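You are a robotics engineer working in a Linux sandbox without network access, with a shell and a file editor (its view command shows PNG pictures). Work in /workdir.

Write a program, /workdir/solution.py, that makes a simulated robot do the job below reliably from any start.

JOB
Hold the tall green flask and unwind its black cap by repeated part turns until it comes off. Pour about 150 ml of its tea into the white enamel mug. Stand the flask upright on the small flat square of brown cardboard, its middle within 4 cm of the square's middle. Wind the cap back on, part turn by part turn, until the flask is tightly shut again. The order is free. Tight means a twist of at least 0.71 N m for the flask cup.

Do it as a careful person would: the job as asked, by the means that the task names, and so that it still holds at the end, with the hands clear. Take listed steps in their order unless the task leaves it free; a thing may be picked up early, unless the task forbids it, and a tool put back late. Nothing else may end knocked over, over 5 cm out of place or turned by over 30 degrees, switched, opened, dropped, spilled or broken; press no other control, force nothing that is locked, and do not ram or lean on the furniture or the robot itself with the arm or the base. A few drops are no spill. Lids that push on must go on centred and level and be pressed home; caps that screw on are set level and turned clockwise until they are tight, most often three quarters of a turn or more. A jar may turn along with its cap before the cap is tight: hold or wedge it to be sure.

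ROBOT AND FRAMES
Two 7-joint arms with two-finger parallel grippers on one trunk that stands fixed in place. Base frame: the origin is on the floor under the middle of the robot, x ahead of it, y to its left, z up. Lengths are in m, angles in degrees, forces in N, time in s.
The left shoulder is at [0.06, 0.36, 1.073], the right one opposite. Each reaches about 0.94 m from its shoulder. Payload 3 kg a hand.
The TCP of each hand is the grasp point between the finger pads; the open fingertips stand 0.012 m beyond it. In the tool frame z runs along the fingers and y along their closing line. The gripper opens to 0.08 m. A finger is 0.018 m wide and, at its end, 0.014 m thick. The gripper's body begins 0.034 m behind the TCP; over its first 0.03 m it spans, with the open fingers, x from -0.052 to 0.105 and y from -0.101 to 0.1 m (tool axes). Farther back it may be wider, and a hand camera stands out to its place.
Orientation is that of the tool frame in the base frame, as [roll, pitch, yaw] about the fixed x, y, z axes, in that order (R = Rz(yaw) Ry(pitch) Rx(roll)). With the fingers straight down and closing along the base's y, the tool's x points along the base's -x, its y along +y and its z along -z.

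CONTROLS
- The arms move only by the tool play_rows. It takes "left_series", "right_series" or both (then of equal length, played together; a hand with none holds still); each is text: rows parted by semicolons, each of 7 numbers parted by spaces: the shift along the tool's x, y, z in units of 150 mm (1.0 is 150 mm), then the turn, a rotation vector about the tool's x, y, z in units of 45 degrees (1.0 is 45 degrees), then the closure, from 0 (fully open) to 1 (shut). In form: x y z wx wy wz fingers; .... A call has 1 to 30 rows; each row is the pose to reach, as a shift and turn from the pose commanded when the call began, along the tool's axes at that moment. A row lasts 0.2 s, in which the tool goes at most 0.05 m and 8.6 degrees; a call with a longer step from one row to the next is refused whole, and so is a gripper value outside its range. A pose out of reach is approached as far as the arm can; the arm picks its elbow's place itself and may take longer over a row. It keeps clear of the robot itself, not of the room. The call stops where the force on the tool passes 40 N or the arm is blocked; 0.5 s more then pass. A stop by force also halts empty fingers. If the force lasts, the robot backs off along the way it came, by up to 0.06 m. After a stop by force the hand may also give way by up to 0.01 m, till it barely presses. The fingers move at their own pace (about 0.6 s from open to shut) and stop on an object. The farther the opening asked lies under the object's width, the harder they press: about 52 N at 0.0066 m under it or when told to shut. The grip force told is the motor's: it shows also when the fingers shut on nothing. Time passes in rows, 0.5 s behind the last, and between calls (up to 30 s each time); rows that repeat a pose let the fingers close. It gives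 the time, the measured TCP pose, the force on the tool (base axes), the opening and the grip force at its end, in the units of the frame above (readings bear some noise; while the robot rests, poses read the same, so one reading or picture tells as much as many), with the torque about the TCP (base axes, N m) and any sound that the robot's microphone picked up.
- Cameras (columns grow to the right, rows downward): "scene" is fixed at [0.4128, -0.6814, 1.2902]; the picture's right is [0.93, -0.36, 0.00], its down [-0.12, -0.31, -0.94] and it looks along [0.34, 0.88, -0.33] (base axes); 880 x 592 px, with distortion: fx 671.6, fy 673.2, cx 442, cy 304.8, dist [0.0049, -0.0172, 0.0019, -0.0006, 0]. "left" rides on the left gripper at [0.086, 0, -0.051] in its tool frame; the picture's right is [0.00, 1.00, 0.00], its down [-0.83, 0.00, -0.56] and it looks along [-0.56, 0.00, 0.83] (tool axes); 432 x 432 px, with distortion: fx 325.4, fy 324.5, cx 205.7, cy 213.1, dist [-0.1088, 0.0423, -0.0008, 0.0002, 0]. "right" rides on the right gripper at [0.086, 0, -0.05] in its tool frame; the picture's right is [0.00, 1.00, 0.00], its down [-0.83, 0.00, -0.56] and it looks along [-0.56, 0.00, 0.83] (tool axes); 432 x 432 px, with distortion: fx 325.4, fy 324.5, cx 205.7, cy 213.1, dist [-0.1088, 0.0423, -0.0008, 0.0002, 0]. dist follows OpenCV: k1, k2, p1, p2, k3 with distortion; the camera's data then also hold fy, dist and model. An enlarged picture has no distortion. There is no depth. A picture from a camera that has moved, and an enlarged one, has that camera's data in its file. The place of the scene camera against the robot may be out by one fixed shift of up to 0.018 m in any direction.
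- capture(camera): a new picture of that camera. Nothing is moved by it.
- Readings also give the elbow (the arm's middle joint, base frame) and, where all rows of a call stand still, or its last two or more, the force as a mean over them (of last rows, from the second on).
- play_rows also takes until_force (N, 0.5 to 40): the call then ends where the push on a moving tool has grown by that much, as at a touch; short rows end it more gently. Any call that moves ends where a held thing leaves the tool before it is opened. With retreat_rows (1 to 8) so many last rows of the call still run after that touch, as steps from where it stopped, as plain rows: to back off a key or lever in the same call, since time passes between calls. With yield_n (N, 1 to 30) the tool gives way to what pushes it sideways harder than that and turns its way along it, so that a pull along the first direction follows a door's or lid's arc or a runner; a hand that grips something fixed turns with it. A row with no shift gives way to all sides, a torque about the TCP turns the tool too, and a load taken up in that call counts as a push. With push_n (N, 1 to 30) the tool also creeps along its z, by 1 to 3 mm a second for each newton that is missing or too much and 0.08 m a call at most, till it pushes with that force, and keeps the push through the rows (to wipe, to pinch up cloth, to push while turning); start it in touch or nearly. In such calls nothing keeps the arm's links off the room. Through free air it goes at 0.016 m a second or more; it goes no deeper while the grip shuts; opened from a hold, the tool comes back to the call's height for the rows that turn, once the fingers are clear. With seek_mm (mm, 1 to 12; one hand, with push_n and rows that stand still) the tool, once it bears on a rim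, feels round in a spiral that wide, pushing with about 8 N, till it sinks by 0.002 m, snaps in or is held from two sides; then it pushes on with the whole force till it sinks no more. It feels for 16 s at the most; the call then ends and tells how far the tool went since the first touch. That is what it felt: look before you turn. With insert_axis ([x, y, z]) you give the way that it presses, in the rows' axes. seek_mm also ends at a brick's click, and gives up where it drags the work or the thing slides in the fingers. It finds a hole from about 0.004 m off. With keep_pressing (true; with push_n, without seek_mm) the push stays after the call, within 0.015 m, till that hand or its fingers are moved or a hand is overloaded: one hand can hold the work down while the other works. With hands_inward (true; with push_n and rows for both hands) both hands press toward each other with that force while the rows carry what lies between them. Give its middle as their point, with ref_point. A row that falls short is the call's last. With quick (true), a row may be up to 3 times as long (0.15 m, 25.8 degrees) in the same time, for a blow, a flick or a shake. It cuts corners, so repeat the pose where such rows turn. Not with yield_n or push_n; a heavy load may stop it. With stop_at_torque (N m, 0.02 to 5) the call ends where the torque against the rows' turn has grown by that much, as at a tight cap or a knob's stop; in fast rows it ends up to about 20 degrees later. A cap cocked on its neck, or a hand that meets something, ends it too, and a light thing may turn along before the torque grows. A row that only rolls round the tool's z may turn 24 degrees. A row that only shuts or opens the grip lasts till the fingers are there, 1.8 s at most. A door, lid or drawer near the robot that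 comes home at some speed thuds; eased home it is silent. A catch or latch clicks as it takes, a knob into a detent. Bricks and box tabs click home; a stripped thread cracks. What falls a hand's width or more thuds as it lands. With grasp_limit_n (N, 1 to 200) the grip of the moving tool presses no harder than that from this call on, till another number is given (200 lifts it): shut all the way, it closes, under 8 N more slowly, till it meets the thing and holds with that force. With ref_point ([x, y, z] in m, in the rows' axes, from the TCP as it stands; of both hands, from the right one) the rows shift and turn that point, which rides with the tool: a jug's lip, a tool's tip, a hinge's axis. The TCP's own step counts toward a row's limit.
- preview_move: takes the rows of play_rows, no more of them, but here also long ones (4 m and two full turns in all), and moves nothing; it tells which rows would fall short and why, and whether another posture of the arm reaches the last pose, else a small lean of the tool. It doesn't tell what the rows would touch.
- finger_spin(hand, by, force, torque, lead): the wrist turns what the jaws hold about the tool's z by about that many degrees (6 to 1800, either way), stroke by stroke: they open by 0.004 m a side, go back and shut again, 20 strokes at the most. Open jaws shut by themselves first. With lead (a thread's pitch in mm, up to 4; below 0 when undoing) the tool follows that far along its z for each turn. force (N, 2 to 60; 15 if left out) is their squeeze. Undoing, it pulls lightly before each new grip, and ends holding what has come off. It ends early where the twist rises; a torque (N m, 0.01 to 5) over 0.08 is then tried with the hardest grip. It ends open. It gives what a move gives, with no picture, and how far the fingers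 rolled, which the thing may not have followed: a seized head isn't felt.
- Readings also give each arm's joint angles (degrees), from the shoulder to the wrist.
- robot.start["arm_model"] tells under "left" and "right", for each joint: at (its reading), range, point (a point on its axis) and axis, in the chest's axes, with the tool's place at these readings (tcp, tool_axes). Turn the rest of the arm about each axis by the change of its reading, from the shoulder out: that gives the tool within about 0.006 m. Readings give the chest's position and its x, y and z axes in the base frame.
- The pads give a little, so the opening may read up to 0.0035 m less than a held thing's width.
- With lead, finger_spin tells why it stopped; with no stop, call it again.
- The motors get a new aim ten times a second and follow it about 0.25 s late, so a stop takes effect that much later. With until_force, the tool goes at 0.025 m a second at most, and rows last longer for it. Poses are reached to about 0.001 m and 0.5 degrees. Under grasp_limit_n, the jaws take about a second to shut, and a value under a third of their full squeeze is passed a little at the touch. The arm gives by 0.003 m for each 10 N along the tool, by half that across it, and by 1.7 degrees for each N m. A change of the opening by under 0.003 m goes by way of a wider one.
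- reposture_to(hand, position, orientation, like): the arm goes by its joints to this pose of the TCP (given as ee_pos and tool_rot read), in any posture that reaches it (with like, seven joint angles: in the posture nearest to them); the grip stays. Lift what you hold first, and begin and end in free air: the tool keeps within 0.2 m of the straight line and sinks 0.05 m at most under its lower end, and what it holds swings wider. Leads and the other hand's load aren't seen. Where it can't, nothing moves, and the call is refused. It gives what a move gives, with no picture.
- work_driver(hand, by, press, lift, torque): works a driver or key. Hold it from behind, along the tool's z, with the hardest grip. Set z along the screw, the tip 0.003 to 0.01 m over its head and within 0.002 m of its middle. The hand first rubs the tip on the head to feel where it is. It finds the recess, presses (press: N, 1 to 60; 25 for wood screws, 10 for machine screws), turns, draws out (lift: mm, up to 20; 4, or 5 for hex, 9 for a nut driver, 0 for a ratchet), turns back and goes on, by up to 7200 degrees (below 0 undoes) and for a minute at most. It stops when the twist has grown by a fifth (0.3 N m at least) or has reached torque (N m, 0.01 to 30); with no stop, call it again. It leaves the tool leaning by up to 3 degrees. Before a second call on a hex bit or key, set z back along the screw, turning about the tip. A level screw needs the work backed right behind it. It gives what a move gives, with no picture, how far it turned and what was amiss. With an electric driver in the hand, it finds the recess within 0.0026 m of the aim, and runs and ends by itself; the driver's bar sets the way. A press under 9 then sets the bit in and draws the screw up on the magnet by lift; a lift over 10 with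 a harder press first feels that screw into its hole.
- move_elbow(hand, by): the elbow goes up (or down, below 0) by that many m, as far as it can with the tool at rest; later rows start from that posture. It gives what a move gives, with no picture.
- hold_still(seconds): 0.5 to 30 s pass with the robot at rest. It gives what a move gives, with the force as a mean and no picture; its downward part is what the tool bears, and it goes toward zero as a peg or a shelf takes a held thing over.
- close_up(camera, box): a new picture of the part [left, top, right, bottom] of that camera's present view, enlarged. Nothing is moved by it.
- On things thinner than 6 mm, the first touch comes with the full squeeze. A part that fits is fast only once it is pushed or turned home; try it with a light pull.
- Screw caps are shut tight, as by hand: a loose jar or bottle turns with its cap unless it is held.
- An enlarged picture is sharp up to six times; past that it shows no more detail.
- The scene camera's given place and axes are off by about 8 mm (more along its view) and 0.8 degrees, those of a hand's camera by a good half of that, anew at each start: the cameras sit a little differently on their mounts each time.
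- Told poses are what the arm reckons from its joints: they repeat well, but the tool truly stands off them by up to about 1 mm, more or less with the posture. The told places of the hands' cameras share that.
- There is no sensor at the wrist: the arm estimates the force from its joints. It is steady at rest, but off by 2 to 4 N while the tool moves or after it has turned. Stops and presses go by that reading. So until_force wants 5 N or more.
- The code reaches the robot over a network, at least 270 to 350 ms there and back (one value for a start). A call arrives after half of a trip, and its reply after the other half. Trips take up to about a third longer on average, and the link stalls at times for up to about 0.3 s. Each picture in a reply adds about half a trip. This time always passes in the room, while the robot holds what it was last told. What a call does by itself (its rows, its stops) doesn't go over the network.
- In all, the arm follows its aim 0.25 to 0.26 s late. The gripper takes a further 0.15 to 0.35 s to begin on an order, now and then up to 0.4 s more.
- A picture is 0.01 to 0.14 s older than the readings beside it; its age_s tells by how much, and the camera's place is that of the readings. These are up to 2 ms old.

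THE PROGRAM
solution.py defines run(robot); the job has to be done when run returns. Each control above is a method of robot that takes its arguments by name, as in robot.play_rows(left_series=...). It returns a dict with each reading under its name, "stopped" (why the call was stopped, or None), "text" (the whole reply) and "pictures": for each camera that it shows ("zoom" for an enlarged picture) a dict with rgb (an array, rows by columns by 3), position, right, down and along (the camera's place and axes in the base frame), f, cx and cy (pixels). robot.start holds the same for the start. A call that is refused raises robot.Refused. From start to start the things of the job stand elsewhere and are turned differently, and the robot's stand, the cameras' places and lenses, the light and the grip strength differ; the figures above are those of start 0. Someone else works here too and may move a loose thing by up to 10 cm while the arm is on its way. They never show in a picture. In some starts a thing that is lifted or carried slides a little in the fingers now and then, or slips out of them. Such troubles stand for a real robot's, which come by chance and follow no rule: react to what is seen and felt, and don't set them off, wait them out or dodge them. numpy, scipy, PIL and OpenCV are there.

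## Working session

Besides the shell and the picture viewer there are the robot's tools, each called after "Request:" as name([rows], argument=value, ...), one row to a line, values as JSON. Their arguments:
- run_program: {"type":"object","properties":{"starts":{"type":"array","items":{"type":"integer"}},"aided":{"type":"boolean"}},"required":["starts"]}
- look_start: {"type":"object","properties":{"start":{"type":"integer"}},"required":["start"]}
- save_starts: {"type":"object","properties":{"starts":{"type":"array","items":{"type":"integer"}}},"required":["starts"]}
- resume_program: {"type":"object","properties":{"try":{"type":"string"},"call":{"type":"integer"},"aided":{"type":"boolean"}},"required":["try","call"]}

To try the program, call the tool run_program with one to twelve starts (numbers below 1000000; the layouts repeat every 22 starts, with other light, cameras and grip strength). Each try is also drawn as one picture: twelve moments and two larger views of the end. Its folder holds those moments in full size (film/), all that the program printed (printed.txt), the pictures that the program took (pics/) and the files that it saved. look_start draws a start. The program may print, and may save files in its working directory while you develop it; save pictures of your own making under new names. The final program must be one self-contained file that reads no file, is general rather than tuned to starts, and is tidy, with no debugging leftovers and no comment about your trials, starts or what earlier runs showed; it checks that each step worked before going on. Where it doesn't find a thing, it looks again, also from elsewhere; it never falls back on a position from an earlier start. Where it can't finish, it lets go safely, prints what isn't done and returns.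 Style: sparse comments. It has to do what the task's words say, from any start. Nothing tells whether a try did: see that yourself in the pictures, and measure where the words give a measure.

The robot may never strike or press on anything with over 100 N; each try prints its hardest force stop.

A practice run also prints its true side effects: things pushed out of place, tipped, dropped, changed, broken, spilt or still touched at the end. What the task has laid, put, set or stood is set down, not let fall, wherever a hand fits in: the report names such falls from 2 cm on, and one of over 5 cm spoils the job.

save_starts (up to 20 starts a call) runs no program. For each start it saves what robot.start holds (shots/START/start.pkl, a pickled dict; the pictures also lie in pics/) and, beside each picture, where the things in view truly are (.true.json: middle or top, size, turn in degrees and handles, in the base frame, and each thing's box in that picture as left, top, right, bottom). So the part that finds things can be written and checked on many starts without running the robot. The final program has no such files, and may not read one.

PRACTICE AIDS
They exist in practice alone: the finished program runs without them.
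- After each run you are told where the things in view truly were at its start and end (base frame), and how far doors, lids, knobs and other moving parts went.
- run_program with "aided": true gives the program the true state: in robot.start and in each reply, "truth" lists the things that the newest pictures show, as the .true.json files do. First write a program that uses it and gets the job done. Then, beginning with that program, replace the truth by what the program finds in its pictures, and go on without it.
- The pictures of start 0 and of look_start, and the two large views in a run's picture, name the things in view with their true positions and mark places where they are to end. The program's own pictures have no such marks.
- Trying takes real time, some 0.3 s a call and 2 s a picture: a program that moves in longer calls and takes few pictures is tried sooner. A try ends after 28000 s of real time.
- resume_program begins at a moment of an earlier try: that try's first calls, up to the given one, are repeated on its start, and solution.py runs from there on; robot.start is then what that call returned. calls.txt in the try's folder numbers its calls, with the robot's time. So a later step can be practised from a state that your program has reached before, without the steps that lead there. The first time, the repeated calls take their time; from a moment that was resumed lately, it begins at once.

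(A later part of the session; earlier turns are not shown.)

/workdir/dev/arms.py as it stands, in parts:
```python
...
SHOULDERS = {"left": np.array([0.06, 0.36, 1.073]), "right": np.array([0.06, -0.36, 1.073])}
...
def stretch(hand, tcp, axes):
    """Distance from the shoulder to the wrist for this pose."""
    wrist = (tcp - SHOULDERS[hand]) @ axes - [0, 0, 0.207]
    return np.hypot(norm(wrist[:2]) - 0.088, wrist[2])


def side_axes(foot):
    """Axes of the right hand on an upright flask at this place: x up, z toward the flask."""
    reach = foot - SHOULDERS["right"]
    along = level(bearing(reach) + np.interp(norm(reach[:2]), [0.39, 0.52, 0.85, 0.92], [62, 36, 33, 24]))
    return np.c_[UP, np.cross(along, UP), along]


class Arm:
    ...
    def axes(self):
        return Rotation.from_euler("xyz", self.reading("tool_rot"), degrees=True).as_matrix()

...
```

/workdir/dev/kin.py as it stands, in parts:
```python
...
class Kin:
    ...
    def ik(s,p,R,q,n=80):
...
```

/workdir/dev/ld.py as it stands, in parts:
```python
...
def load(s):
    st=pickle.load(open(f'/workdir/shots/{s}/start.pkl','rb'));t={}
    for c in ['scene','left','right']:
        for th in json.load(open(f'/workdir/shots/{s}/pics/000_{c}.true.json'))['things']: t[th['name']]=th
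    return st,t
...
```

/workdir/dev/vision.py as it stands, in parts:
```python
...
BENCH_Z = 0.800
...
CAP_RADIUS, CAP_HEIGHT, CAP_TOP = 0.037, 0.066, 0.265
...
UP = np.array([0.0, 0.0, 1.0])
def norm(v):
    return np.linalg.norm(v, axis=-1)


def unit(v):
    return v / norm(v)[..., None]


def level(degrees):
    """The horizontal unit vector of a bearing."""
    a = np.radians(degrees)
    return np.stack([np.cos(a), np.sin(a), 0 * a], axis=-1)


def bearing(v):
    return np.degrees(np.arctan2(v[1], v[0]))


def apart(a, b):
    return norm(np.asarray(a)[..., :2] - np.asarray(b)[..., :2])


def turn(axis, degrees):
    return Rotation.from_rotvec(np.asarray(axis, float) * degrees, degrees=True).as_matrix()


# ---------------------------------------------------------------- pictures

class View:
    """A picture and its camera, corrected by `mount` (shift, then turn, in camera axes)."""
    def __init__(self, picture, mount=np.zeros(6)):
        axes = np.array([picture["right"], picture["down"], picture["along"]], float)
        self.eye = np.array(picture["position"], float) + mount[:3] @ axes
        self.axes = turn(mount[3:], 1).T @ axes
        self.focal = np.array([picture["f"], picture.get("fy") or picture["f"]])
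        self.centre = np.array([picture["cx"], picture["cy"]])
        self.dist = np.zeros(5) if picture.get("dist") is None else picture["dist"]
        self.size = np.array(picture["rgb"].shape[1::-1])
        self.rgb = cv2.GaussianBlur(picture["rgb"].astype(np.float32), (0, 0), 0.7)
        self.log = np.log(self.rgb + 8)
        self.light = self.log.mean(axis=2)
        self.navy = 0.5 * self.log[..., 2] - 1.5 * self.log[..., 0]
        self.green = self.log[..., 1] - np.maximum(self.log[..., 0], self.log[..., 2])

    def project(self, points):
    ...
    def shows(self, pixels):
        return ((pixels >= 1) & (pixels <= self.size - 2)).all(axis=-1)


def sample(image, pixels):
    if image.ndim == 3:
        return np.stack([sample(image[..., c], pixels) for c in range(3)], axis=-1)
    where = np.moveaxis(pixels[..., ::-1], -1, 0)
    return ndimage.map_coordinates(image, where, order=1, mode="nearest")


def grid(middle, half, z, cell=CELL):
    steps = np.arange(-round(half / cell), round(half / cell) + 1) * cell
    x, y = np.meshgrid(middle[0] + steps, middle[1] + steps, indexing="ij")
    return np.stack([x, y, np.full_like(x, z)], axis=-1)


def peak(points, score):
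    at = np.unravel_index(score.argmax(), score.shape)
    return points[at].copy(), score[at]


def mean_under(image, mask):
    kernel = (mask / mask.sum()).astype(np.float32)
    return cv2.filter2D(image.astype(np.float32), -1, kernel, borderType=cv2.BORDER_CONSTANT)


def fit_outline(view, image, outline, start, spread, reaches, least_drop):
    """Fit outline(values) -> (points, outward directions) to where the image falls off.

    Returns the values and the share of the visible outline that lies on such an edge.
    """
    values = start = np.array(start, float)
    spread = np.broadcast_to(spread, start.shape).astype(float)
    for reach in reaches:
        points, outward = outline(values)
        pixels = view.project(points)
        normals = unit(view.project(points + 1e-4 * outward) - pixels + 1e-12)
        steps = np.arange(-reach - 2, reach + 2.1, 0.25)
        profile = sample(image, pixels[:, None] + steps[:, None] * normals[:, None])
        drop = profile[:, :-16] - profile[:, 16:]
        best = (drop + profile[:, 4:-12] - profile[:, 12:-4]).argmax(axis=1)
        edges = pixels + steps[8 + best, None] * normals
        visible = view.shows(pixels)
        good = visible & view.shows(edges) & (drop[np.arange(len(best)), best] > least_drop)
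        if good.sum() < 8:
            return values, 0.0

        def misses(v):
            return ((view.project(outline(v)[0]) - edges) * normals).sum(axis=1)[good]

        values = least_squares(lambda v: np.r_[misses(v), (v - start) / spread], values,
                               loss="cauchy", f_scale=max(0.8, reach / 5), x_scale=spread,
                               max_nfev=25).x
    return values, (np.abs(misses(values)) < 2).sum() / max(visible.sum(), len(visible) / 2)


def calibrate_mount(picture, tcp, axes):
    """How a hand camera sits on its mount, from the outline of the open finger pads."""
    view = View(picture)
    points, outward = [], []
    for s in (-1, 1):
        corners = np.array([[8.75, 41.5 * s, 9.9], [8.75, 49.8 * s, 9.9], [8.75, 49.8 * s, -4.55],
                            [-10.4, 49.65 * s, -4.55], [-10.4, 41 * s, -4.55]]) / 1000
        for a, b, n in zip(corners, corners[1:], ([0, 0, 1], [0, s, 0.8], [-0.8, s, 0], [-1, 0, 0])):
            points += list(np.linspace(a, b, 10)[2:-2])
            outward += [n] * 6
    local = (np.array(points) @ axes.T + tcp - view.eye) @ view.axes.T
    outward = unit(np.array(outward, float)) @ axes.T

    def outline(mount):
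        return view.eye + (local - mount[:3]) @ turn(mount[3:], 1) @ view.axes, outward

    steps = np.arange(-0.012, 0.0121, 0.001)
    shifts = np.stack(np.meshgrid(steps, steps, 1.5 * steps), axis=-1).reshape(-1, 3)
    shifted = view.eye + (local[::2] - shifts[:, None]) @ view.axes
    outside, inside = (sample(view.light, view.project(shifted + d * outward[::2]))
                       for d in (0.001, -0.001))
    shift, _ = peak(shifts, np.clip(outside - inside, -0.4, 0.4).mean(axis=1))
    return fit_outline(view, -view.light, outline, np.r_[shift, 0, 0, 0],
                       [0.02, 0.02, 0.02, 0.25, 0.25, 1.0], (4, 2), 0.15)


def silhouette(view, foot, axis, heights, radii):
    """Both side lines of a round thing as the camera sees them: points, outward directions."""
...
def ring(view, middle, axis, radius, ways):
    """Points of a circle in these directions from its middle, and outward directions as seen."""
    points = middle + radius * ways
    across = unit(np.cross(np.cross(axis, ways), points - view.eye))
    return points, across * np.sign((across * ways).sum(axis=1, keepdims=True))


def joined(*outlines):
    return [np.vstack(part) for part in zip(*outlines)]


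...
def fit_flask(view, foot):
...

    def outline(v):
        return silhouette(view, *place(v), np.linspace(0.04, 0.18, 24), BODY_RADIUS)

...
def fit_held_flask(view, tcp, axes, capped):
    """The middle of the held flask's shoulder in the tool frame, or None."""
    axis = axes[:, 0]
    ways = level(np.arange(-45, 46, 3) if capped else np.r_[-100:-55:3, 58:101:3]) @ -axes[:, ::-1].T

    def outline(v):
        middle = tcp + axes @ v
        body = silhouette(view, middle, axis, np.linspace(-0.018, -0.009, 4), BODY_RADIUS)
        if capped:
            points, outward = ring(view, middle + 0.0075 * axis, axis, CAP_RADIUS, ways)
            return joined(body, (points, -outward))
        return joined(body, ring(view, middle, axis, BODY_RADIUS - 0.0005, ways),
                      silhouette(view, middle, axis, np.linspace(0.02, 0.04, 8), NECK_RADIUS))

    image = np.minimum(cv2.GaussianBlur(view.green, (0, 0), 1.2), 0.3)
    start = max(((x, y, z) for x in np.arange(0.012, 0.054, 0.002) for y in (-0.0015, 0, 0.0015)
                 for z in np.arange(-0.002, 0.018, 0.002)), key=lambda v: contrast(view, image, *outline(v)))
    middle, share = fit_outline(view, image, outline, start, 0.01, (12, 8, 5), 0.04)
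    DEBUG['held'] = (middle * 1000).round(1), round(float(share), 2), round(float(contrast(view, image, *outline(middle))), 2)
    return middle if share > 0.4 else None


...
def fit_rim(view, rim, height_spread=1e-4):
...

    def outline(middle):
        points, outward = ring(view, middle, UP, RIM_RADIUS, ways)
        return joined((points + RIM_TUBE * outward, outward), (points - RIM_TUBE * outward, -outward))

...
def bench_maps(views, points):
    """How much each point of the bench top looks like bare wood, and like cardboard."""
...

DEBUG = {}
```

View /workdir/pics/a.png

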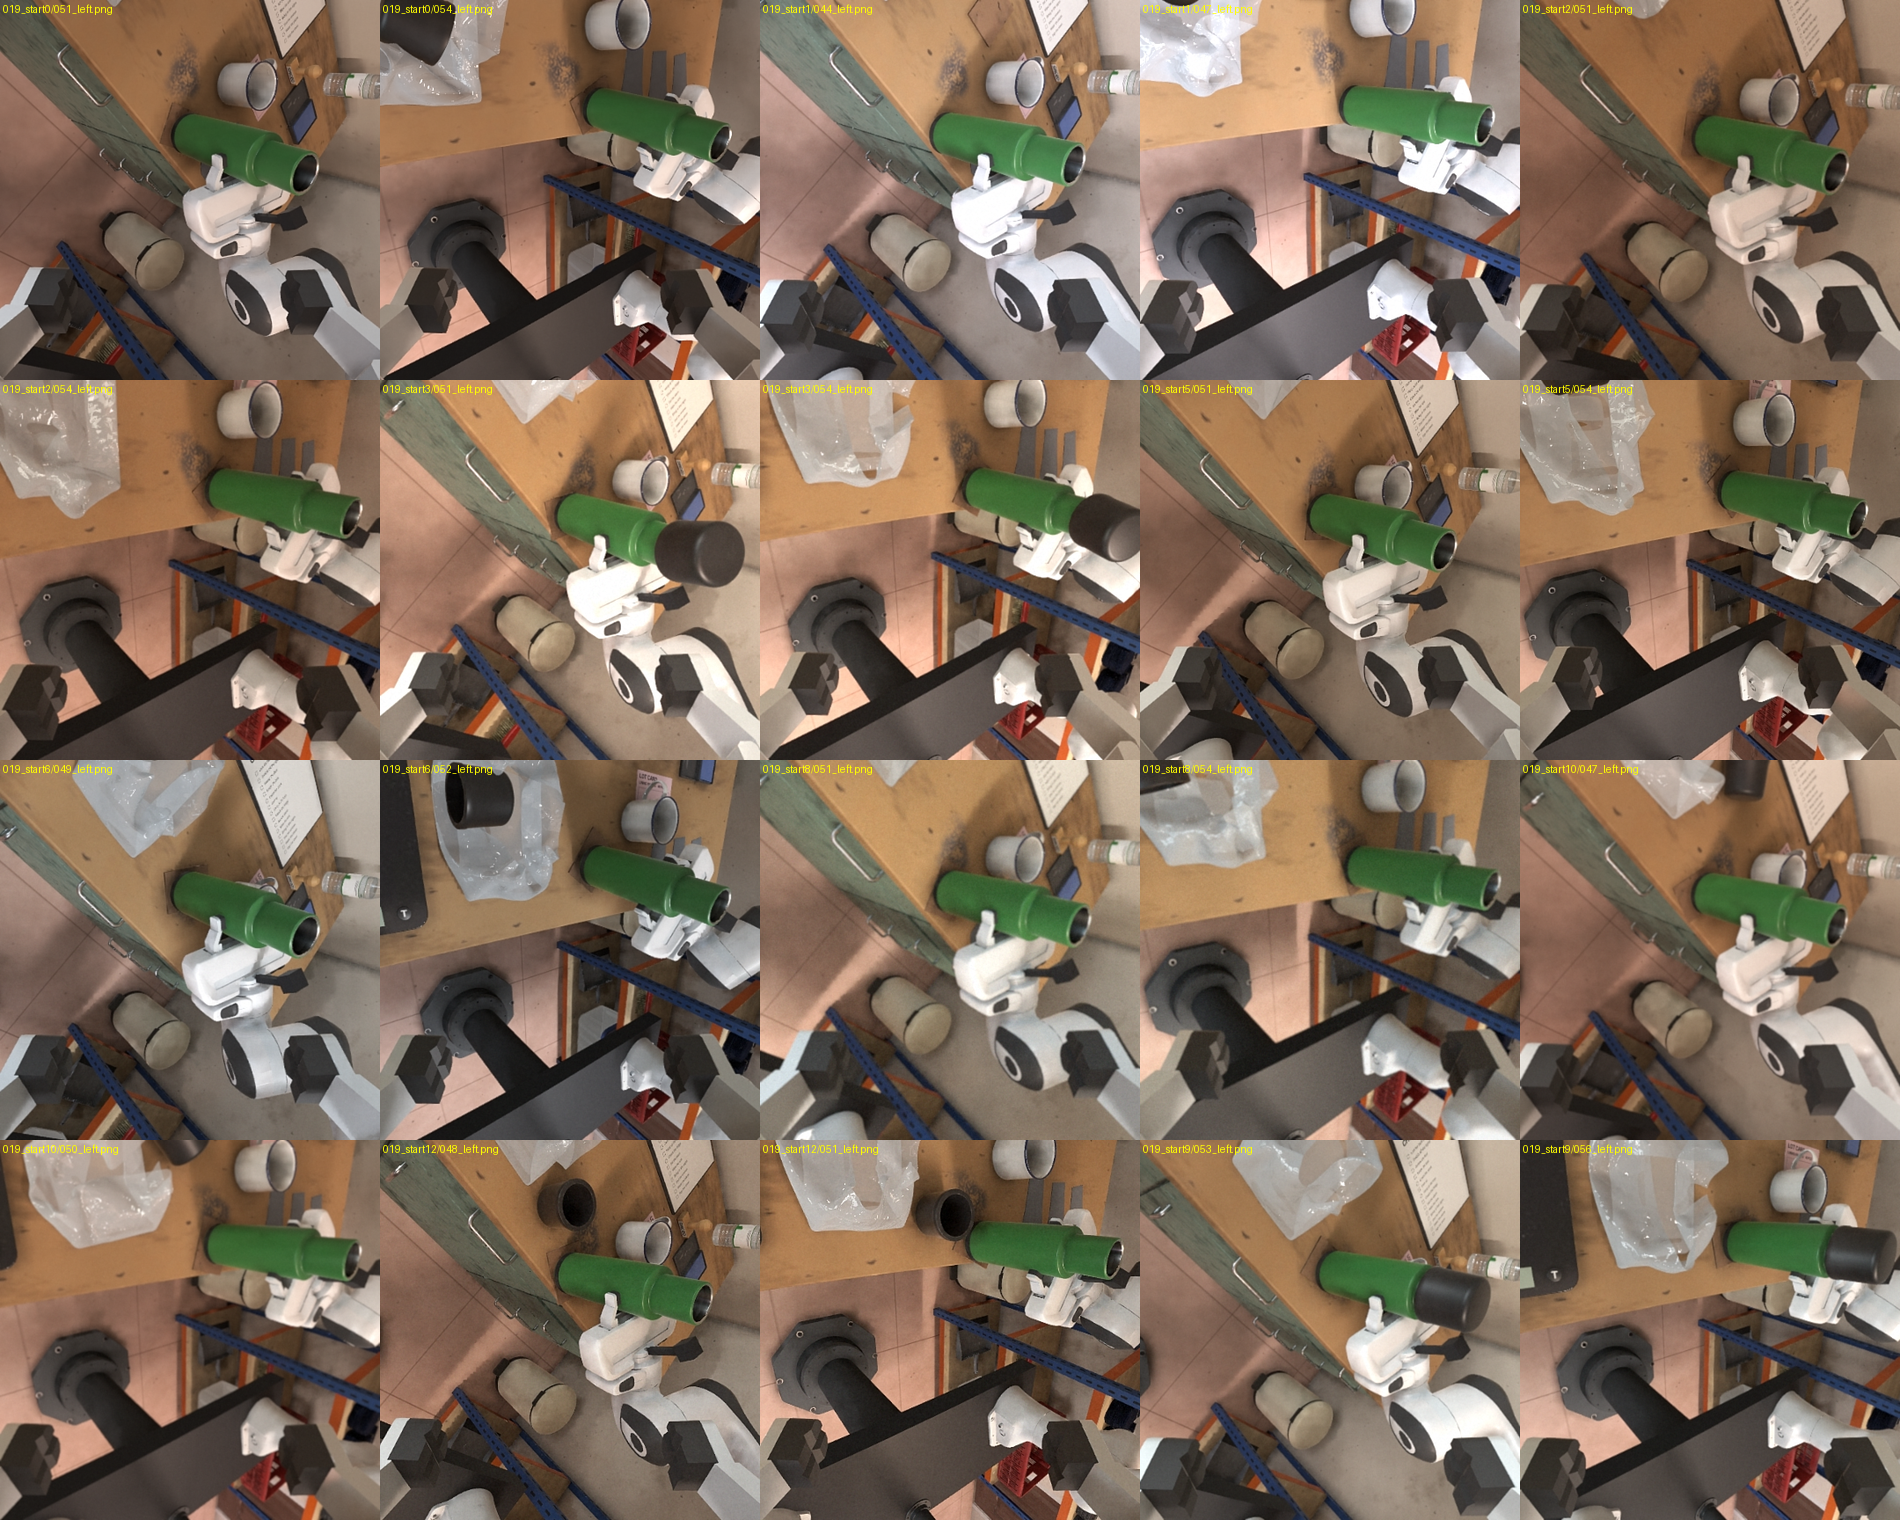

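```bash
cd /workdir && cat dev/kin.py dev/pr.sh dev/sm.sh dev/br.sh; sh dev/pr.sh 018_start13 8 30 260
```

```text
import numpy as np
from scipy.spatial.transform import Rotation as Rot

def skew(a): return np.array([[0,-a[2],a[1]],[a[2],0,-a[0]],[-a[1],a[0],0]])
class Kin:
    def __init__(s,m,chest):
        s.at=np.radians(m['at']); s.lo,s.hi=np.radians(m['range']).T
        s.pt=np.array(m['point'])+chest; s.ax=np.array(m['axis']); s.ax/=np.linalg.norm(s.ax,axis=1)[:,None]
        s.tcp=np.array(m['tcp'])+chest; s.R=Rot.from_matrix(np.array(m['tool_axes']).T).as_matrix()
        s.K=[skew(a) for a in s.ax]; s.K2=[k@k for k in s.K]
    def fk(s,q):
        R=np.eye(3);t=np.zeros(3);P=[];A=[]
        for i in range(7):
            P.append(R@s.pt[i]+t);A.append(R@s.ax[i])
            d=q[i]-s.at[i]; r=np.eye(3)+np.sin(d)*s.K[i]+(1-np.cos(d))*s.K2[i]
            t=t+R@(s.pt[i]-r@s.pt[i]);R=R@r
        return R@s.tcp+t,R@s.R,np.array(P),np.array(A)
    def ik(s,p,R,q,n=80):
        q=q.copy()
        for _ in range(n):
            c,C,P,A=s.fk(q)
            e=np.r_[p-c,0.3*Rot.from_matrix(R@C.T).as_rotvec()]
            if np.linalg.norm(e)<2e-4: return q,0
            J=np.vstack([np.cross(A,c-P).T,0.3*A.T])
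            d=J.T@np.linalg.solve(J@J.T+1e-4*np.eye(6),e)
            d*=min(1,0.3/np.abs(d).max())
            q=np.clip(q+d,s.lo+0.03,s.hi-0.03)
        return q,np.linalg.norm(e)
def side(yaw,roll=0):
    z=np.array([np.cos(yaw),np.sin(yaw),0]);x=np.array([0,0,1.]);R=np.c_[x,np.cross(z,x),z]
    return R@Rot.from_rotvec([0,0,roll]).as_matrix()
if __name__=='__main__':
    import pickle
    np.set_printoptions(precision=4,suppress=True,linewidth=160)
    s0=pickle.load(open('../shots/0/start.pkl','rb'))
    for h in ['left','right']:
        k=Kin(s0['arm_model'][h],np.array(s0['chest position']))
        for n in [1,11,20]:
            s=pickle.load(open(f'../shots/{n}/start.pkl','rb'))
            p,R,_,_=k.fk(np.radians(s[h+'_joint angles']))
            print(h,s[h+'_joint angles'],p,s[h+'_ee_pos'],Rot.from_matrix(R).as_euler('xyz',degrees=True),s[h+'_tool_rot'])
        s=pickle.load(open(f'../shots/11/start.pkl','rb'))
        print(s['arm_model'][h]['tool_axes'])
        p,R,P,A=k.fk(np.zeros(7));print(p,R,P,A,sep='\n')
# pr.sh RUN [from] [to] [width]
python3 - "$@" <<'P'
import sys,re
a=sys.argv[1:]+[None]*3;lo=int(a[1] or 0);hi=int(a[2] or 9999);w=int(a[3] or 200);n=0
for l in open('/workdir/runs/%s/printed.txt'%a[0]):
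    m=re.match(r'(\d+) ',l)
    if m: n=int(m[1])
    if not l.strip() or 'File' in l or '~~' in l or ' capture ' in l or 'close_u' in l: continue
    if 'TRUE' in l and not re.search('flask|mug|cardb',l): continue
    if 'TEXT stopped in' in l: continue
    l=l.replace('      ',' ').replace('play_ro ','').replace('vacuum ','').replace('; the commanded pose now lies on the row\'s line, as far along as the tool got','').replace('; the commanded pose is now the measured one','')
    if lo<=n<=hi: print(l.rstrip()[:w])
P
# one line per run
for d in $(ls -d /workdir/runs/$1_* | sort -t t -k3 -n); do f=$d/printed.txt; echo "$(basename $d): $(grep -o 'about [0-9]*' $f | tr '\n' ' ') tw $(grep '## tw' $f | tail -1 | cut -c7-) x$(grep -c '## tw' $f) seated $(grep '## seated' $f | cut -c11- | tr '\n' ' ') $(grep -E 'SETBACK|REFUS|Error|heard|left the tool|Not done' $f | sed 's/^ *//' | cut -c1-70 | uniq -c | sed 's/^ *//' | tr '\n' '|')"; done
# brief log
for r in "$@"; do echo "== $r"; grep -E '^##|SETB|STOPP|TEXT|REFUS|Error|^[A-Z]' /workdir/runs/$r/printed.txt | grep -v -E 'TEXT stopped in|as was asked|## refresh|## flask [01]|tea [0-9.]* 0.0 ' | sed -E 's/np.float64\(([0-9.-]{1,4})[0-9]*\)/\1/g; s/array//g; s/  +/ /g; s/^## //' | cut -c1-${W:-110} | tr '\n' '|' | sed 's/|STEP/\nSTEP/g'; echo; done
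8  R t14.6 [0.809,0.0084,0.9468] [-12.7,-90.0,-107.9] F[-3.0,1.7,1.8] T[-0.08,0.75,0.38] gap 0.0718 63 q[9,52,16,80,122,49,31]
 TRUE flask [0.812, 0.014, 0.927] 161.0 0 inhand [-19.8  -0.3   6.3]
 TRUE flask cup [0.813, 0.013, 1.032] 161.0 0
 TRUE flask cup [0.812, 0.014, 1.032] 161.0 0
## held [45.7 -0.2  5.4] 0.83 0.24
10  R t17.8 [0.7471,-0.024,0.9666] [79.9,-88.9,160.0] F[2.7,-0.2,3.9] T[-0.31,0.17,0.28] gap 0.0720 61 q[3,39,18,100,124,54,25]
 TRUE flask [0.763, -0.003, 0.93] 157.0 14 inhand [-36.7   2.5  26. ]
 TRUE flask cup [0.744, -0.021, 1.033] 157.0 14
## held [16.8 -1.4  9.8] 0.53 0.01
SETBACK the flask slid in the fingers
## held [16.9 -1.4  9.8] 0.53 0.01
13 {'until_force': 8} R t20.8 [0.7497,-0.0244,0.9671] [-111.3,-89.2,-8.5] F[0.3,-0.6,-2.1] T[-0.17,-0.19,-0.18] gap 0.0718 62 q[3,39,18,100,124,53,28]
 TRUE flask [0.765, -0.003, 0.93] 157.0 13 inhand [-36.9   3.1  26.4]
 TRUE flask cup [0.749, -0.022, 1.033] 157.0 13
14  R t22.1 [0.7496,-0.0245,0.9678] [-95.5,-88.8,-24.3] F[0.0,-0.2,1.1] T[-0.11,0.04,0.02] gap 0.0800 0 q[3,39,18,100,124,54,28]
 TRUE flask [0.783, 0.009, 0.929] 158.0 5
 TRUE flask cup [0.782, 0.001, 1.034] 158.0 5
15  R t24.6 [0.707,-0.0979,0.9683] [-95.9,-88.8,-23.9] F[1.6,-0.7,-0.8] T[0.07,-0.07,0.31] gap 0.0800 0 q[-4,30,17,114,121,62,26]
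 TRUE flask [0.785, 0.02, 0.926] 158.0 0
 TRUE flask cup [0.785, 0.02, 1.032] 158.0 0
## flask 1 (array([0.7855, 0.022 , 0.8   ]), array([-0.,  0.,  1.])) (array([-0.3, -0.8]), np.float64(0.8958333333333334))
## refresh None [0.34] None 0.0005
17  R t26.6 [0.7203,-0.0966,0.9866] [156.1,-89.9,85.0] F[-2.7,0.0,0.2] T[-0.04,0.02,-0.23] gap 0.0800 0 q[-3,30,16,111,119,60,29]
## flask 1 (array([0.7853, 0.0216, 0.8   ]), array([ 0., -0.,  1.])) (array([-0.1, -0.5]), np.float64(0.9791666666666666))
## refresh None [0.33] None 0.0005
19  R t29.0 [0.7525,-0.037,0.947] [-52.2,-90.0,-66.7] F[-1.8,0.3,0.5] T[-0.08,-0.02,-0.23] gap 0.0800 0 q[2,42,17,99,121,56,26]
## flask 2 (array([0.7842, 0.0199, 0.8   ]), array([ 0., -0.,  1.])) (array([-0.1, -0.3]), np.float64(0.9791666666666666))
## refresh None [0.28] None 0.0
21  R t31.9 [0.7815,0.0146,0.9471] [145.2,-89.9,95.9] F[-1.7,-0.5,1.4] T[-0.14,0.06,-0.11] gap 0.0800 0 q[7,48,18,87,122,50,29]
22  R t33.8 [0.7817,0.0148,0.947] [-178.1,-90.0,59.1] F[-1.0,-0.9,1.2] T[-0.12,0.08,-0.04] gap 0.0727 63 q[7,48,18,87,122,50,29]
## held [45.8 -0.2  4.6] 0.83 0.22
24  R t36.4 [0.7321,-0.0291,0.9649] [168.0,-89.8,72.2] F[-0.7,0.4,-7.5] T[-0.15,0.07,-0.02] gap 0.0727 63 q[1,37,19,104,124,54,24]
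 TRUE flask [0.735, -0.024, 0.944] 157.0 0 inhand [-20.9  -0.    5.9]
 TRUE flask cup [0.735, -0.024, 1.05] 157.0 0
## held [45.4  0.3  4.6] 0.81 0.2
26  R t38.8 [0.6922,-0.0648,0.9653] [-110.5,-90.0,-10.2] F[1.4,0.7,-7.2] T[-0.09,0.04,0.29] gap 0.0727 63 q[-2,30,20,115,126,59,21]
 TRUE flask [0.695, -0.06, 0.945] 156.0 0 inhand [-20.3  -0.    5.6]
 TRUE flask cup [0.695, -0.06, 1.05] 156.0 0
## held [45.5  0.1  4.5] 0.81 0.19
28  R t41.4 [0.6457,-0.1106,0.9663] [23.6,-89.9,-145.0] F[1.0,0.3,-7.8] T[0.05,-0.02,0.06] gap 0.0727 64 q[-7,23,19,128,126,65,20]
 TRUE flask [0.649, -0.105, 0.946] 155.0 0 inhand [-20.3  -0.1   6.5]
 TRUE flask cup [0.648, -0.106, 1.051] 155.0 0
 TRUE flask [0.649, -0.105, 0.945] 155.0 0 inhand [-21.3  -0.1   6.5]
## held [44.9 -0.1  4.7] 0.81 0.21
30 {'until_force': 8} R t45.1 [0.6455,-0.1099,0.951] [32.2,-90.0,-154.0] F[-0.1,-1.7,-3.1] T[-0.15,0.18,0.14] gap 0.0727 63 q[-7,25,19,127,126,66,18]
 STOPPED stopped in row 10 (right hand): the force on the tool changed by as much as was asked
 TRUE flask [0.649, -0.105, 0.93] 155.0 0 inhand [-21.    0.4   6. ]
 TRUE flask cup [0.649, -0.105, 1.036] 155.0 0
## rest 0.0011
## lean 2
```

```bash
cd /workdir && sh dev/pr.sh 012_start17 8 22 240; echo; grep -B3 -A3 'left the tool' runs/012_start11/printed.txt runs/018_start7/printed.txt | cut -c1-300
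```

```text
8  R t14.1 [0.6557,-0.1281,0.9503] [56.2,-89.7,-179.5] F[-1.8,-2.8,-0.6] T[0.19,-0.21,0.06] gap 0.0729 47 q[-2,25,12,127,127,68,19]
## lean 4
9  R t15.1 [0.6485,-0.1221,0.9522] [95.8,-86.2,140.2] F[0.2,-3.0,-1.7] T[0.29,-0.22,0.21] gap 0.0729 47 q[-1,23,12,128,129,67,15]
 TRUE flask [0.655, -0.115, 0.928] 168.0 4 inhand [-24.2  -0.2   9.7]
 TRUE flask cup [0.65, -0.11, 1.033] 168.0 4
11  L t20.9 [0.6437,-0.1097,1.1174] [177.0,-2.2,16.1] F[-0.7,-1.1,2.9] T[-0.04,-0.07,0.26] gap 0.0799 0 q[25,39,24,58,-16,82,-119] | R F[-2.2,-0.9,-2.0] T[0.25,-0.06,-0.12] 0.0729
 TRUE flask [0.655, -0.114, 0.928] 168.0 4 inhand [-24.3  -0.4  10.3]
 TRUE flask [0.655, -0.115, 0.928] 168.0 4 inhand [-24.3   0.2   9.5]
13 {'until_force': 10} L t25.2 [0.6471,-0.1132,1.0461] [177.0,-2.1,16.3] F[-0.8,2.5,1.4] T[-0.35,0.0,-0.01] gap 0.0799 0 q[24,40,24,67,-16,72,-118] | R F[-0.7,-0.4,-2.2] T[0.26,-0.07,-0.1] 0.0729
14 {'grasp_limit_n': 200} L t27.1 [0.6474,-0.1122,1.0459] [176.8,-1.9,16.2] F[-0.5,3.5,0.2] T[0.02,-0.03,0.09] gap 0.0722 47 q[23,40,24,67,-16,72,-118] | R F[0.3,-2.5,-0.8] T[0.24,0.09,-0.11] 0.0729
 TRUE flask [0.655, -0.116, 0.928] 167.0 3 inhand [-24.2  -0.4   9.6]
 TRUE flask cup [0.65, -0.112, 1.033] 167.0 3 inhand [ 2.1 -0.2 13. ]
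16  L t30.1 [0.6483,-0.1123,1.047] [177.3,2.6,96.4] F[2.5,2.5,-0.3] T[0.22,0.06,-0.15] gap 0.0722 47 q[31,39,12,67,-8,71,-41] | R F[-3.1,-1.7,-0.5] T[0.13,-0.06,0.29] 0.0729
 TRUE flask [0.654, -0.115, 0.928] 168.0 4 inhand [-23.9  -0.5   9.8]
 TRUE flask cup [0.649, -0.111, 1.034] -112.0 4 inhand [ 1.8  0.2 13. ]
17  L t31.4 [0.648,-0.1119,1.0473] [177.1,2.6,96.4] F[4.3,2.3,-5.4] T[0.22,-0.1,-0.15] gap 0.0722 46 q[31,39,12,67,-8,71,-41] | R F[-2.9,-1.0,-0.7] T[0.12,-0.13,0.28] 0.0729
 TRUE flask [0.654, -0.115, 0.929] 168.0 4 inhand [-23.2  -0.2   9.4]
 TRUE flask cup [0.649, -0.11, 1.035] -112.0 4 inhand [ 2.3  0.6 12.3]
## pull 0.0003
18  L t35.5 [0.6479,-0.1124,1.0476] [177.0,2.5,96.0] F[3.9,2.4,-0.6] T[0.24,0.22,-0.2] gap 0.0714 47 q[31,39,12,67,-9,71,-41] | R F[-4.6,-2.7,-2.8] T[0.04,-0.14,0.1] 0.0729
 TRUE flask [0.654, -0.115, 0.928] 168.0 4 inhand [-24.1  -0.6   9.6]
 TRUE flask cup [0.649, -0.11, 1.035] -32.0 4 inhand [ 2.8  0.7 12.5]
19  L t36.7 [0.6481,-0.1118,1.0487] [177.0,2.5,96.3] F[3.6,1.6,-5.4] T[0.27,-0.29,-0.09] gap 0.0714 48 q[31,39,12,67,-8,71,-41] | R F[-4.5,-2.1,-0.7] T[0.1,-0.06,0.08] 0.0729
 TRUE flask [0.654, -0.114, 0.929] 168.0 4 inhand [-24.4  -0.6   9.9]
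 TRUE flask cup [0.649, -0.109, 1.036] -32.0 4 inhand [ 3.2  0.5 12.6]
## pull 0.0011
20  L t41.0 [0.6481,-0.1125,1.0491] [177.0,2.7,96.2] F[3.8,1.6,-1.0] T[-0.08,-0.04,-0.24] gap 0.0722 47 q[30,39,13,67,-9,71,-41] | R F[-2.2,-4.9,0.6] T[0.03,-0.17,0.42] 0.0729
 TRUE flask [0.654, -0.115, 0.928] 168.0 4 inhand [-24.4  -0.7  10. ]
 TRUE flask cup [0.649, -0.11, 1.036] 48.0 4 inhand [ 3.   0.5 13. ]
21  L t42.3 [0.6481,-0.1121,1.0491] [177.1,2.4,96.2] F[3.9,2.7,-7.0] T[-0.09,-0.18,-0.18] gap 0.0718 46 q[30,39,13,67,-9,72,-41] | R F[-4.5,-2.4,0.5] T[0.0,-0.04,0.15] 0.0729
 TRUE flask [0.654, -0.114, 0.928] 168.0 4 inhand [-24.   -0.3  10. ]
## pull 0.0
22  L t46.4 [0.6484,-0.1124,1.0496] [176.8,2.5,96.2] F[4.4,2.0,1.1] T[0.09,-0.18,-0.13] gap 0.0725 48 q[32,38,11,67,-8,71,-41] | R F[-2.3,0.0,-1.3] T[0.03,-0.02,0.17] 0.0729
 TRUE flask [0.654, -0.115, 0.928] 168.0 4 inhand [-24.   -0.2   9.4]
 TRUE flask cup [0.649, -0.11, 1.037] 127.0 4 inhand [ 2.9  0.2 12.5]

runs/012_start11/printed.txt-29 capture {'camera': 'right'}
runs/012_start11/printed.txt-30 capture {'camera': 'left'}
runs/012_start11/printed.txt-31 play_ro  L t62.9 [0.3821,-0.2643,1.1608] [175.8,11.4,97.5] F[0.5,-1.0,1.2] T[0.04,0.19,0.06] gap 0.0000 47 q[47,20,19,83,-8,66,-15] | R F[0.0,0.6,-6.6] T[0.1,0.04,-0.12] 0.0715
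runs/012_start11/printed.txt:      STOPPED stopped in row 3 (left hand): the held thing left the tool; the commanded pose is now the measured one
runs/012_start11/printed.txt:      TEXT heard: thud | stopped in row 3 (left hand): the held thing left the tool; the commanded pose is now the measured one
runs/012_start11/printed.txt-Traceback (most recent call last):
runs/012_start11/printed.txt-  File "solution.py", line 758, in run
runs/012_start11/printed.txt-    try: _run(Logged(robot))
--
runs/012_start11/printed.txt-    ~~~~~~~~~^^^^^^^^^^^^^^^^^^^^^^^^^^^^^^^^^^^^^^^^^^^^^^^^^^^^^^^^^^^^^^^^^^^^^^^^^^^^^^^^^^^^^^^^^
runs/012_start11/printed.txt-  File "solution.py", line 388, in move
runs/012_start11/printed.txt-    raise Setback(f"the {self.name} arm stopped short ({self.stopped or 'out of reach'})")
runs/012_start11/printed.txt:<run_path>.Setback: the left arm stopped short (stopped in row 3 (left hand): the held thing left the tool; the commanded pose is now the measured one)
runs/012_start11/printed.txt-
runs/012_start11/printed.txt-                                                                                                                                                                                                                                                                               
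--
runs/018_start7/printed.txt-      TRUE flask cup [0.612, -0.033, 1.044] 118.0 0 inhand [-0.  -0.3  7.7]
runs/018_start7/printed.txt-## pull 0.0044
runs/018_start7/printed.txt-30 play_ro {'until_force': 15} L t63.1 [0.6112,-0.0325,1.1067] [179.5,0.1,105.5] F[-0.6,-1.0,0.4] T[0.05,-0.08,0.04] gap 0.0000 37 q[25,23,14,83,-6,74,-36] | R F[0.1,-1.4,-5.5] T[0.02,-0.09,-0.03] 0.0732
runs/018_start7/printed.txt:      STOPPED stopped in row 3 (left hand): the held thing left the tool; the commanded pose is now the measured one
runs/018_start7/printed.txt:      TEXT stopped in row 3 (left hand): the held thing left the tool; the commanded pose is now the measured one
runs/018_start7/printed.txt-      TRUE flask cup [0.611, -0.033, 1.04] 119.0 0 inhand [-0.3 -0.9 66.7]
runs/018_start7/printed.txt:SETBACK the left arm stopped short (stopped in row 3 (left hand): the held thing left the tool; the commanded pose is now the measured one)
runs/018_start7/printed.txt-31 play_ro  L t64.8 [0.6116,-0.0324,1.1067] [179.5,0.1,105.5] F[-1.3,-0.2,-0.3] T[0.02,-0.12,0.01] gap 0.0800 0 q[25,23,14,83,-6,75,-36] | R F[0.1,-1.4,-6.0] T[-0.01,-0.16,0.03] 0.0732
runs/018_start7/printed.txt-      TRUE flask cup [0.612, -0.033, 1.04] 119.0 0 
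runs/018_start7/printed.txt-32 capture {'camera': 'left'}
```

```bash
cd /workdir/dev && cat > t12.py <<'E'
import pickle, numpy as np
from kin import *
exec(open('vision.py').read()+open('arms.py').read())
np.set_printoptions(precision=0,suppress=True,linewidth=200)
s0=pickle.load(open('../shots/0/start.pkl','rb'))
k=Kin(s0['arm_model']['left'],np.array(s0['chest position']))
print(np.degrees(k.lo),np.degrees(k.hi))
rng=np.random.default_rng(0)
q0=np.radians(s0['left_joint angles'])
for foot in [(0.62,-0.11),(0.72,-0.06)]:
  foot=np.r_[foot,0.8]; b=bearing(side_axes(foot)[:,2]); print(foot,b)
  for phi in (30,60,90):
    for sign in (1,-1):
      for az in (-160,-135,-110):
        z=np.sin(np.radians(phi))*level(b+az)-np.cos(np.radians(phi))*UP
        y=unit(np.cross(z,UP))*sign; A=np.c_[np.cross(y,z),y,z]
        p=foot+0.33*UP
        # by rows from start
        A0=np.diag([-1.,1,-1]); p0=np.array([0.56,0.21,1.23]); q=q0.copy()
        A1=np.c_[np.cross(y,-UP),y,-UP]
        yaw=(bearing(A1[:,0])+90)%360-270
        path=[(p0,turn(UP,yaw*t)@A0) for t in np.linspace(0,1,15)]+[(p0+t*(p-p0),turn(np.cross(level(b+az),UP),phi*t)@A1) for t in np.linspace(0,1,15)]
        for P,R in path: q,e=k.ik(P,R,q)
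        best=(-9,None)
        for i in range(12):
            r,f=k.ik(p,A,np.r_[q0[:4],rng.uniform(k.lo[4:],k.hi[4:])])
            if f==0:
                m=np.minimum(r-k.lo,k.hi-r).min()
                if m>best[0]: best=(m,np.degrees(r))
        print(phi,'up' if A[2,0]>0 else 'down',az,'str %.3f'%stretch('left',p,A),'rows',np.degrees(q),'%.3f'%e,'| any',round(np.degrees(best[0])),best[1])
E
python3 t12.py
```

```text
[-164.  -99. -164.    6. -164.  -33. -209.] [164.  99. 164. 174. 164. 179. 119.]
[ 1. -0.  1.] 59.20944104766193
30 up -160 str 0.639 rows [ 18.  26.  21.  81.  20.  62. 107.] 0.000 | any 21 [ 50.  26. -21.  80.  40.  68.  98.]
30 up -135 str 0.604 rows [ 158.  -56.  -94.   90.  -50.   57. -192.] 0.000 | any 8 [ 88.  38. -69.  89.  64.  66. 111.]
30 up -110 str 0.586 rows [  68.   19.  -33.   97.   26.   39. -207.] 0.000 | any 16 [  25.   17.   16.   98.    2.   36. -193.]
30 down -160 str 0.639 rows [ 24.  25.  13.  81.  24.  63. -75.] 0.000 | any 74 [ 33.  25.   1.  81.  30.  65. -77.]
30 down -135 str 0.604 rows [ 24.  20.  14.  92.  19.  46. -49.] 0.000 | any 80 [ 38.  19.  -1.  92.  26.  48. -53.]
30 down -110 str 0.586 rows [ 25.  17.  15.  98.   2.  36. -13.] 0.000 | any 70 [  3.  21.  41.  98. -13.  37.  -4.]
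60 up -160 str 0.594 rows [12. 24. 22. 92. 59. 57. 79.] 0.000 | any 43 [ 39.  23. -12.  91.  72.  66.  76.]
60 up -135 str 0.539 rows [ 149.  -68.  -93.  105.  -60.   22. -191.] 0.000 | any 36 [ 22.  16.  16. 104.  74.  31.  83.]
60 up -110 str 0.517 rows [ 162.  -21. -130.  118.   -0.  -11. -198.] 0.147 | any 29 [ -12.   29.   49.  105.  -74.   -4. -132.]
60 down -160 str 0.594 rows [  19.   23.   13.   91.   63.   60. -102.] 0.000 | any 76 [  21.   23.   10.   91.   64.   60. -102.]
60 down -135 str 0.539 rows [ 22.  16.  16. 104.  74.  31. -97.] 0.000 | any 71 [ 57.  17. -24. 103.  84.  39. -99.]
60 down -110 str 0.517 rows [ 15.  19.  35. 105.  74.  -4. -84.] 0.000 | any 38 [ 49.  16.  -4. 104.  88.   5. -90.]
90 up -160 str 0.573 rows [ 9. 28. 21. 96. 91. 71. 56.] 0.000 | any 63 [ 9. 28. 20. 96. 91. 71. 56.]
90 up -135 str 0.517 rows [ 151.  -88.  -94.  106.  -69.   -5. -200.] 0.000 | any 45 [ 15.  18.  20. 108. 119.  50.  41.]
90 up -110 str 0.515 rows [ 162.  -46. -120.  117.  -12.  -31. -207.] 0.110 | any 5 [ 33.  14.   6. 109. 159.  35.  16.]
90 down -160 str 0.573 rows [  16.   27.   12.   96.   94.   74. -124.] 0.000 | any 70 [   7.   29.   24.   96.   90.   70. -124.]
90 down -135 str 0.517 rows [  24.   17.   10.  108.  120.   52. -137.] 0.000 | any 45 [  17.   18.   17.  108.  119.   50. -138.]
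90 down -110 str 0.515 rows [  35.   14.    4.  109.  159.   35. -163.] 0.000 | any 5 [  80.   19.  -45.  111.  159.   40. -150.]
[ 1. -0.  1.] 58.580475158455876
30 up -160 str 0.701 rows [ 16.  43.  18.  53.  17.  77. 104.] 0.000 | any 25 [ 42.  47. -34.  50.  54.  86.  94.]
30 up -135 str 0.662 rows [ 162.  -65.  -94.   70.  -53.   67. -205.] 0.019 | any -516 None
30 up -110 str 0.638 rows [  23.   27.   11.   82.    8.   43. -205.] 0.000 | any 9 [  13.   29.   23.   82.   -1.   43. -200.]
30 down -160 str 0.701 rows [ 20.  43.  10.  52.  22.  77. -77.] 0.000 | any 47 [ 16.  44.  19.  53.  16.  77. -75.]
30 down -135 str 0.662 rows [ 20.  32.  11.  73.  19.  56. -55.] 0.000 | any 67 [ 19.  32.  13.  73.  18.  56. -55.]
30 down -110 str 0.638 rows [ 22.  28.  12.  82.   7.  43. -24.] 0.000 | any 72 [ 31.  27.   1.  82.  14.  44. -28.]
60 up -160 str 0.666 rows [ 8. 39. 21. 68. 50. 68. 84.] 0.000 | any 40 [ 36.  40. -24.  67.  77.  82.  79.]
60 up -135 str 0.603 rows [ 151.  -80.  -87.   89.  -56.   36. -207.] 0.000 | any 36 [ 51.  29. -32.  87.  84.  54.  83.]
60 up -110 str 0.571 rows [ 162.  -39. -125.  101.  -27.    0. -189.] 0.016 | any 25 [-109.  -31.  133.   93.   95.   30.   94.]
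60 down -160 str 0.666 rows [ 13.  39.  12.  68.  55.  71. -98.] 0.000 | any 61 [ 19.  38.   3.  68.  61.  73. -99.]
60 down -135 str 0.603 rows [ 15.  27.  15.  88.  64.  40. -93.] 0.000 | any 73 [ 31.  26.  -5.  88.  73.  46. -95.]
60 down -110 str 0.571 rows [ 13.  25.  27.  96.  61.   7. -77.] 0.000 | any 61 [ 68.  30. -43.  93.  93.  28. -86.]
90 up -160 str 0.649 rows [ 4. 43. 22. 73. 80. 76. 65.] 0.000 | any 54 [14. 42.  6. 73. 90. 82. 65.]
90 up -135 str 0.580 rows [ 153.  -97.  -77.   95.  -64.   18. -207.] 0.075 | any 56 [ 14.  29.  12.  93. 108.  56.  51.]
90 up -110 str 0.560 rows [ 162.  -59. -117.  101.  -29.  -31. -207.] 0.011 | any 24 [-10.  33.  49.  94. 140.  25.  12.]
90 down -160 str 0.649 rows [   9.   42.   14.   73.   85.   79. -115.] 0.000 | any 57 [  17.   42.    1.   73.   92.   84. -115.]
90 down -135 str 0.580 rows [  14.   29.   12.   93.  108.   55. -129.] 0.000 | any 57 [  13.   29.   14.   93.  107.   55. -129.]
90 down -110 str 0.560 rows [  21.   24.   10.   97.  142.   35. -152.] 0.000 | any 22 [  18.   24.   14.   97.  142.   34. -153.]
```

```bash
cd /workdir/dev && cp vision.py vision_v1.py && cp job.py job_v1.py && cp arms.py arms_v1.py && python3 - <<'E'
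import re
v=open('vision.py').read()
a=v.index('def fit_outline('); b=v.index('def calibrate_mount(')
v=v[:a]+'''def match_edges(view, image, outline, values, reach, least_drop):
    """Seek an edge across each outline point; gives their misses as a function, and the points in view."""
    points, outward = outline(view, values)
    pixels = view.project(points)
    normals = unit(view.project(points + 1e-4 * outward) - pixels + 1e-12)
    steps = np.arange(-reach - 2, reach + 2.1, 0.25)
    profile = sample(image, pixels[:, None] + steps[:, None] * normals[:, None])
    drop = profile[:, :-16] - profile[:, 16:]
    best = (drop + profile[:, 4:-12] - profile[:, 12:-4]).argmax(axis=1)
    edges = pixels + steps[8 + best, None] * normals
    visible = view.shows(pixels)
    good = visible & view.shows(edges) & (drop[np.arange(len(best)), best] > least_drop)
    return (lambda v: ((view.project(outline(view, v)[0]) - edges) * normals).sum(axis=1)[good],
            max(visible.sum(), len(visible) / 2))


def fit_outline(images, outline, start, spread, reaches, least_drop):
    """Fit outline(view, values) -> (points, outward directions) to where each view's image falls off.

    Returns the values and the share of the visible outline that lies on such an edge.
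    """
    values = start = np.array(start, float)
    spread = np.broadcast_to(spread, start.shape).astype(float)
    for reach in reaches:
        parts, counts = zip(*(match_edges(*item, outline, values, reach, least_drop) for item in images.items()))

        def misses(v):
            return np.concatenate([part(v) for part in parts])

        if len(misses(values)) < 8:
            return values, 0.0
        values = least_squares(lambda v: np.r_[misses(v), (v - start) / spread], values,
                               loss="cauchy", f_scale=max(0.8, reach / 5), x_scale=spread,
                               max_nfev=25).x
    return values, (np.abs(misses(values)) < 2).sum() / sum(counts)


'''+v[b:]
v=v.replace('def outline(mount):','def outline(view, mount):').replace('def outline(v):','def outline(view, v):').replace('def outline(middle):','def outline(view, middle):')
v=re.sub(r'fit_outline\(view, ([-\w.]+), ',r'fit_outline({view: \1}, ',v)
v=v.replace('*outline(v))','*outline(view, v))').replace('*outline(middle))','*outline(view, middle))')
v=v.replace('''

DEBUG = {}''','''

def bare_places(views, middle):
    """Places on the bench with a hand's width of bare wood around them."""
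    points = grid(middle, 0.3, BENCH_Z)
    bare = mean_under(bench_maps(views, points)[0], norm(grid((0, 0), 0.05, 0)) < 0.05)
    return points[::10, ::10][bare[::10, ::10] > 0.8]


def spot_cap(view, places):
    """The one of these places that holds a dark lump of the cap's size, or None."""
    dark = np.clip((np.median(view.bright) - view.bright - 0.5) / 0.3, 0, 1)
    pixels = view.project(places)
    scale = view.focal[0] / np.maximum((places - view.eye) @ view.axes[2], 0.05)
    circle = scale[:, None, None] * level(np.arange(0, 360, 20))[:, :2]
    core, inside, outside = (sample(dark, pixels[:, None] + r * circle).mean(axis=1) for r in (0.012, 0.032, 0.06))
    place, score = peak(places, view.shows(pixels) * (core + inside) / 2 - outside)
    DEBUG['cap'] = score
    return place if score > 0.5 else None


def cap_outline(view, values):
    middle, axis = values[:3], unit(values[3:])
    across = unit(np.cross(axis, view.eye - middle))
    near = level(np.arange(-80, 81, 8))[:, :2] @ [np.cross(across, axis), across]
    parts = [silhouette(view, middle, axis, np.linspace(-0.025, 0.025, 10), CAP_RADIUS)]
    for end in np.outer([-1, 1], axis) * (CAP_HEIGHT / 2 - 0.001):
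        facing = np.sign((view.eye - middle - end) @ end)
        parts.append(ring(view, middle + end, axis, CAP_RADIUS - 0.001, -facing * near))
    return joined(*parts)


def fit_cap(views, middle, axes, turn_spread):
    """The loose cap's middle and axis, starting from the likeliest of these axes, or None."""
    pixels = views[0].focal[0] / norm(middle - views[0].eye)
    fits = [fit_outline({view: -view.bright for view in views}, cap_outline, [*middle, *axis],
                        [0.02] * 3 + [turn_spread] * 3, [round(r * pixels) for r in (0.016, 0.008, 0.004)], 0.15)
            for axis in axes]
    values, share = max(fits, key=lambda fit: fit[1])
    DEBUG['capfit'] = values[:3], unit(values[3:]), [round(float(f[1]), 2) for f in fits]
    return (values[:3], unit(values[3:])) if share > 0.45 else None


def closed_end(views, middle, axis):
    """The cap's axis, pointing away from its hollow, which is darker than the rim around it."""
    view = max(views, key=lambda view: abs(unit(view.eye - middle) @ axis))
    axis = axis * np.sign((view.eye - middle) @ axis)
    ways = level(np.arange(0, 360, 10))[:, :2] @ frame_about(axis)[:, 1:].T
    inner, rim = (np.median(sample(view.bright, view.project(middle + CAP_HEIGHT / 2 * axis + r * ways)))
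                  for r in (0.02, 0.032))
    DEBUG['end'] = inner - rim
    return -axis if inner < rim - 0.25 else axis


DEBUG = {}''')
v=v.replace('''        self.light = self.log.mean(axis=2)
''','''        self.light, self.bright = self.log.mean(axis=2), self.log.max(axis=2)
''')
v=v.replace('''

# ---------------------------------------------------------------- pictures''','''

def frame_about(axis):
    """Axes with x along this one and y level."""
    across = level(bearing(axis) + 90)
    return np.c_[axis, across, np.cross(axis, across)]


# ---------------------------------------------------------------- pictures''')
open('vision.py','w').write(v)
E
cat > t13.py <<'E'
from ld import *
exec(open('vision.py').read()+open('arms.py').read())
np.set_printoptions(precision=3,suppress=True,linewidth=200)
cal=pickle.load(open('cal.pkl','rb'))
print(list(cal.items())[:2])
ims=[]
for s in range(22):
    st,t=load(s)
    views=[View(st['pictures'][h]) for h in ('left','right')]
    card=np.array(t['cardboard scrap']['centre']); mug=np.array(t['enamel mug']['centre'])
    P=bare_places(views,card)
    ok=(apart(P,card)>0.13)&(apart(P,mug)>0.13)
    d=apart(P,SHOULDERS['left'])
    places=grid(card,0.5,0.835,0.005).reshape(-1,3)
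    c=spot_cap(views[0],places)
    print(s,len(P),ok.sum(),(ok&(d<0.78)).sum(),P[ok][d[ok].argmin()]-mug if ok.any() else None,d[ok].min().round(2) if ok.any() else None,'decoy',c,round(float(DEBUG['cap']),2))
E
python3 t13.py
```

```text
Traceback (most recent call last):
  File "/workdir/dev/t13.py", line 5, in <module>
    print(list(cal.items())[:2])
               ^^^^^^^^^
AttributeError: 'list' object has no attribute 'items'
```

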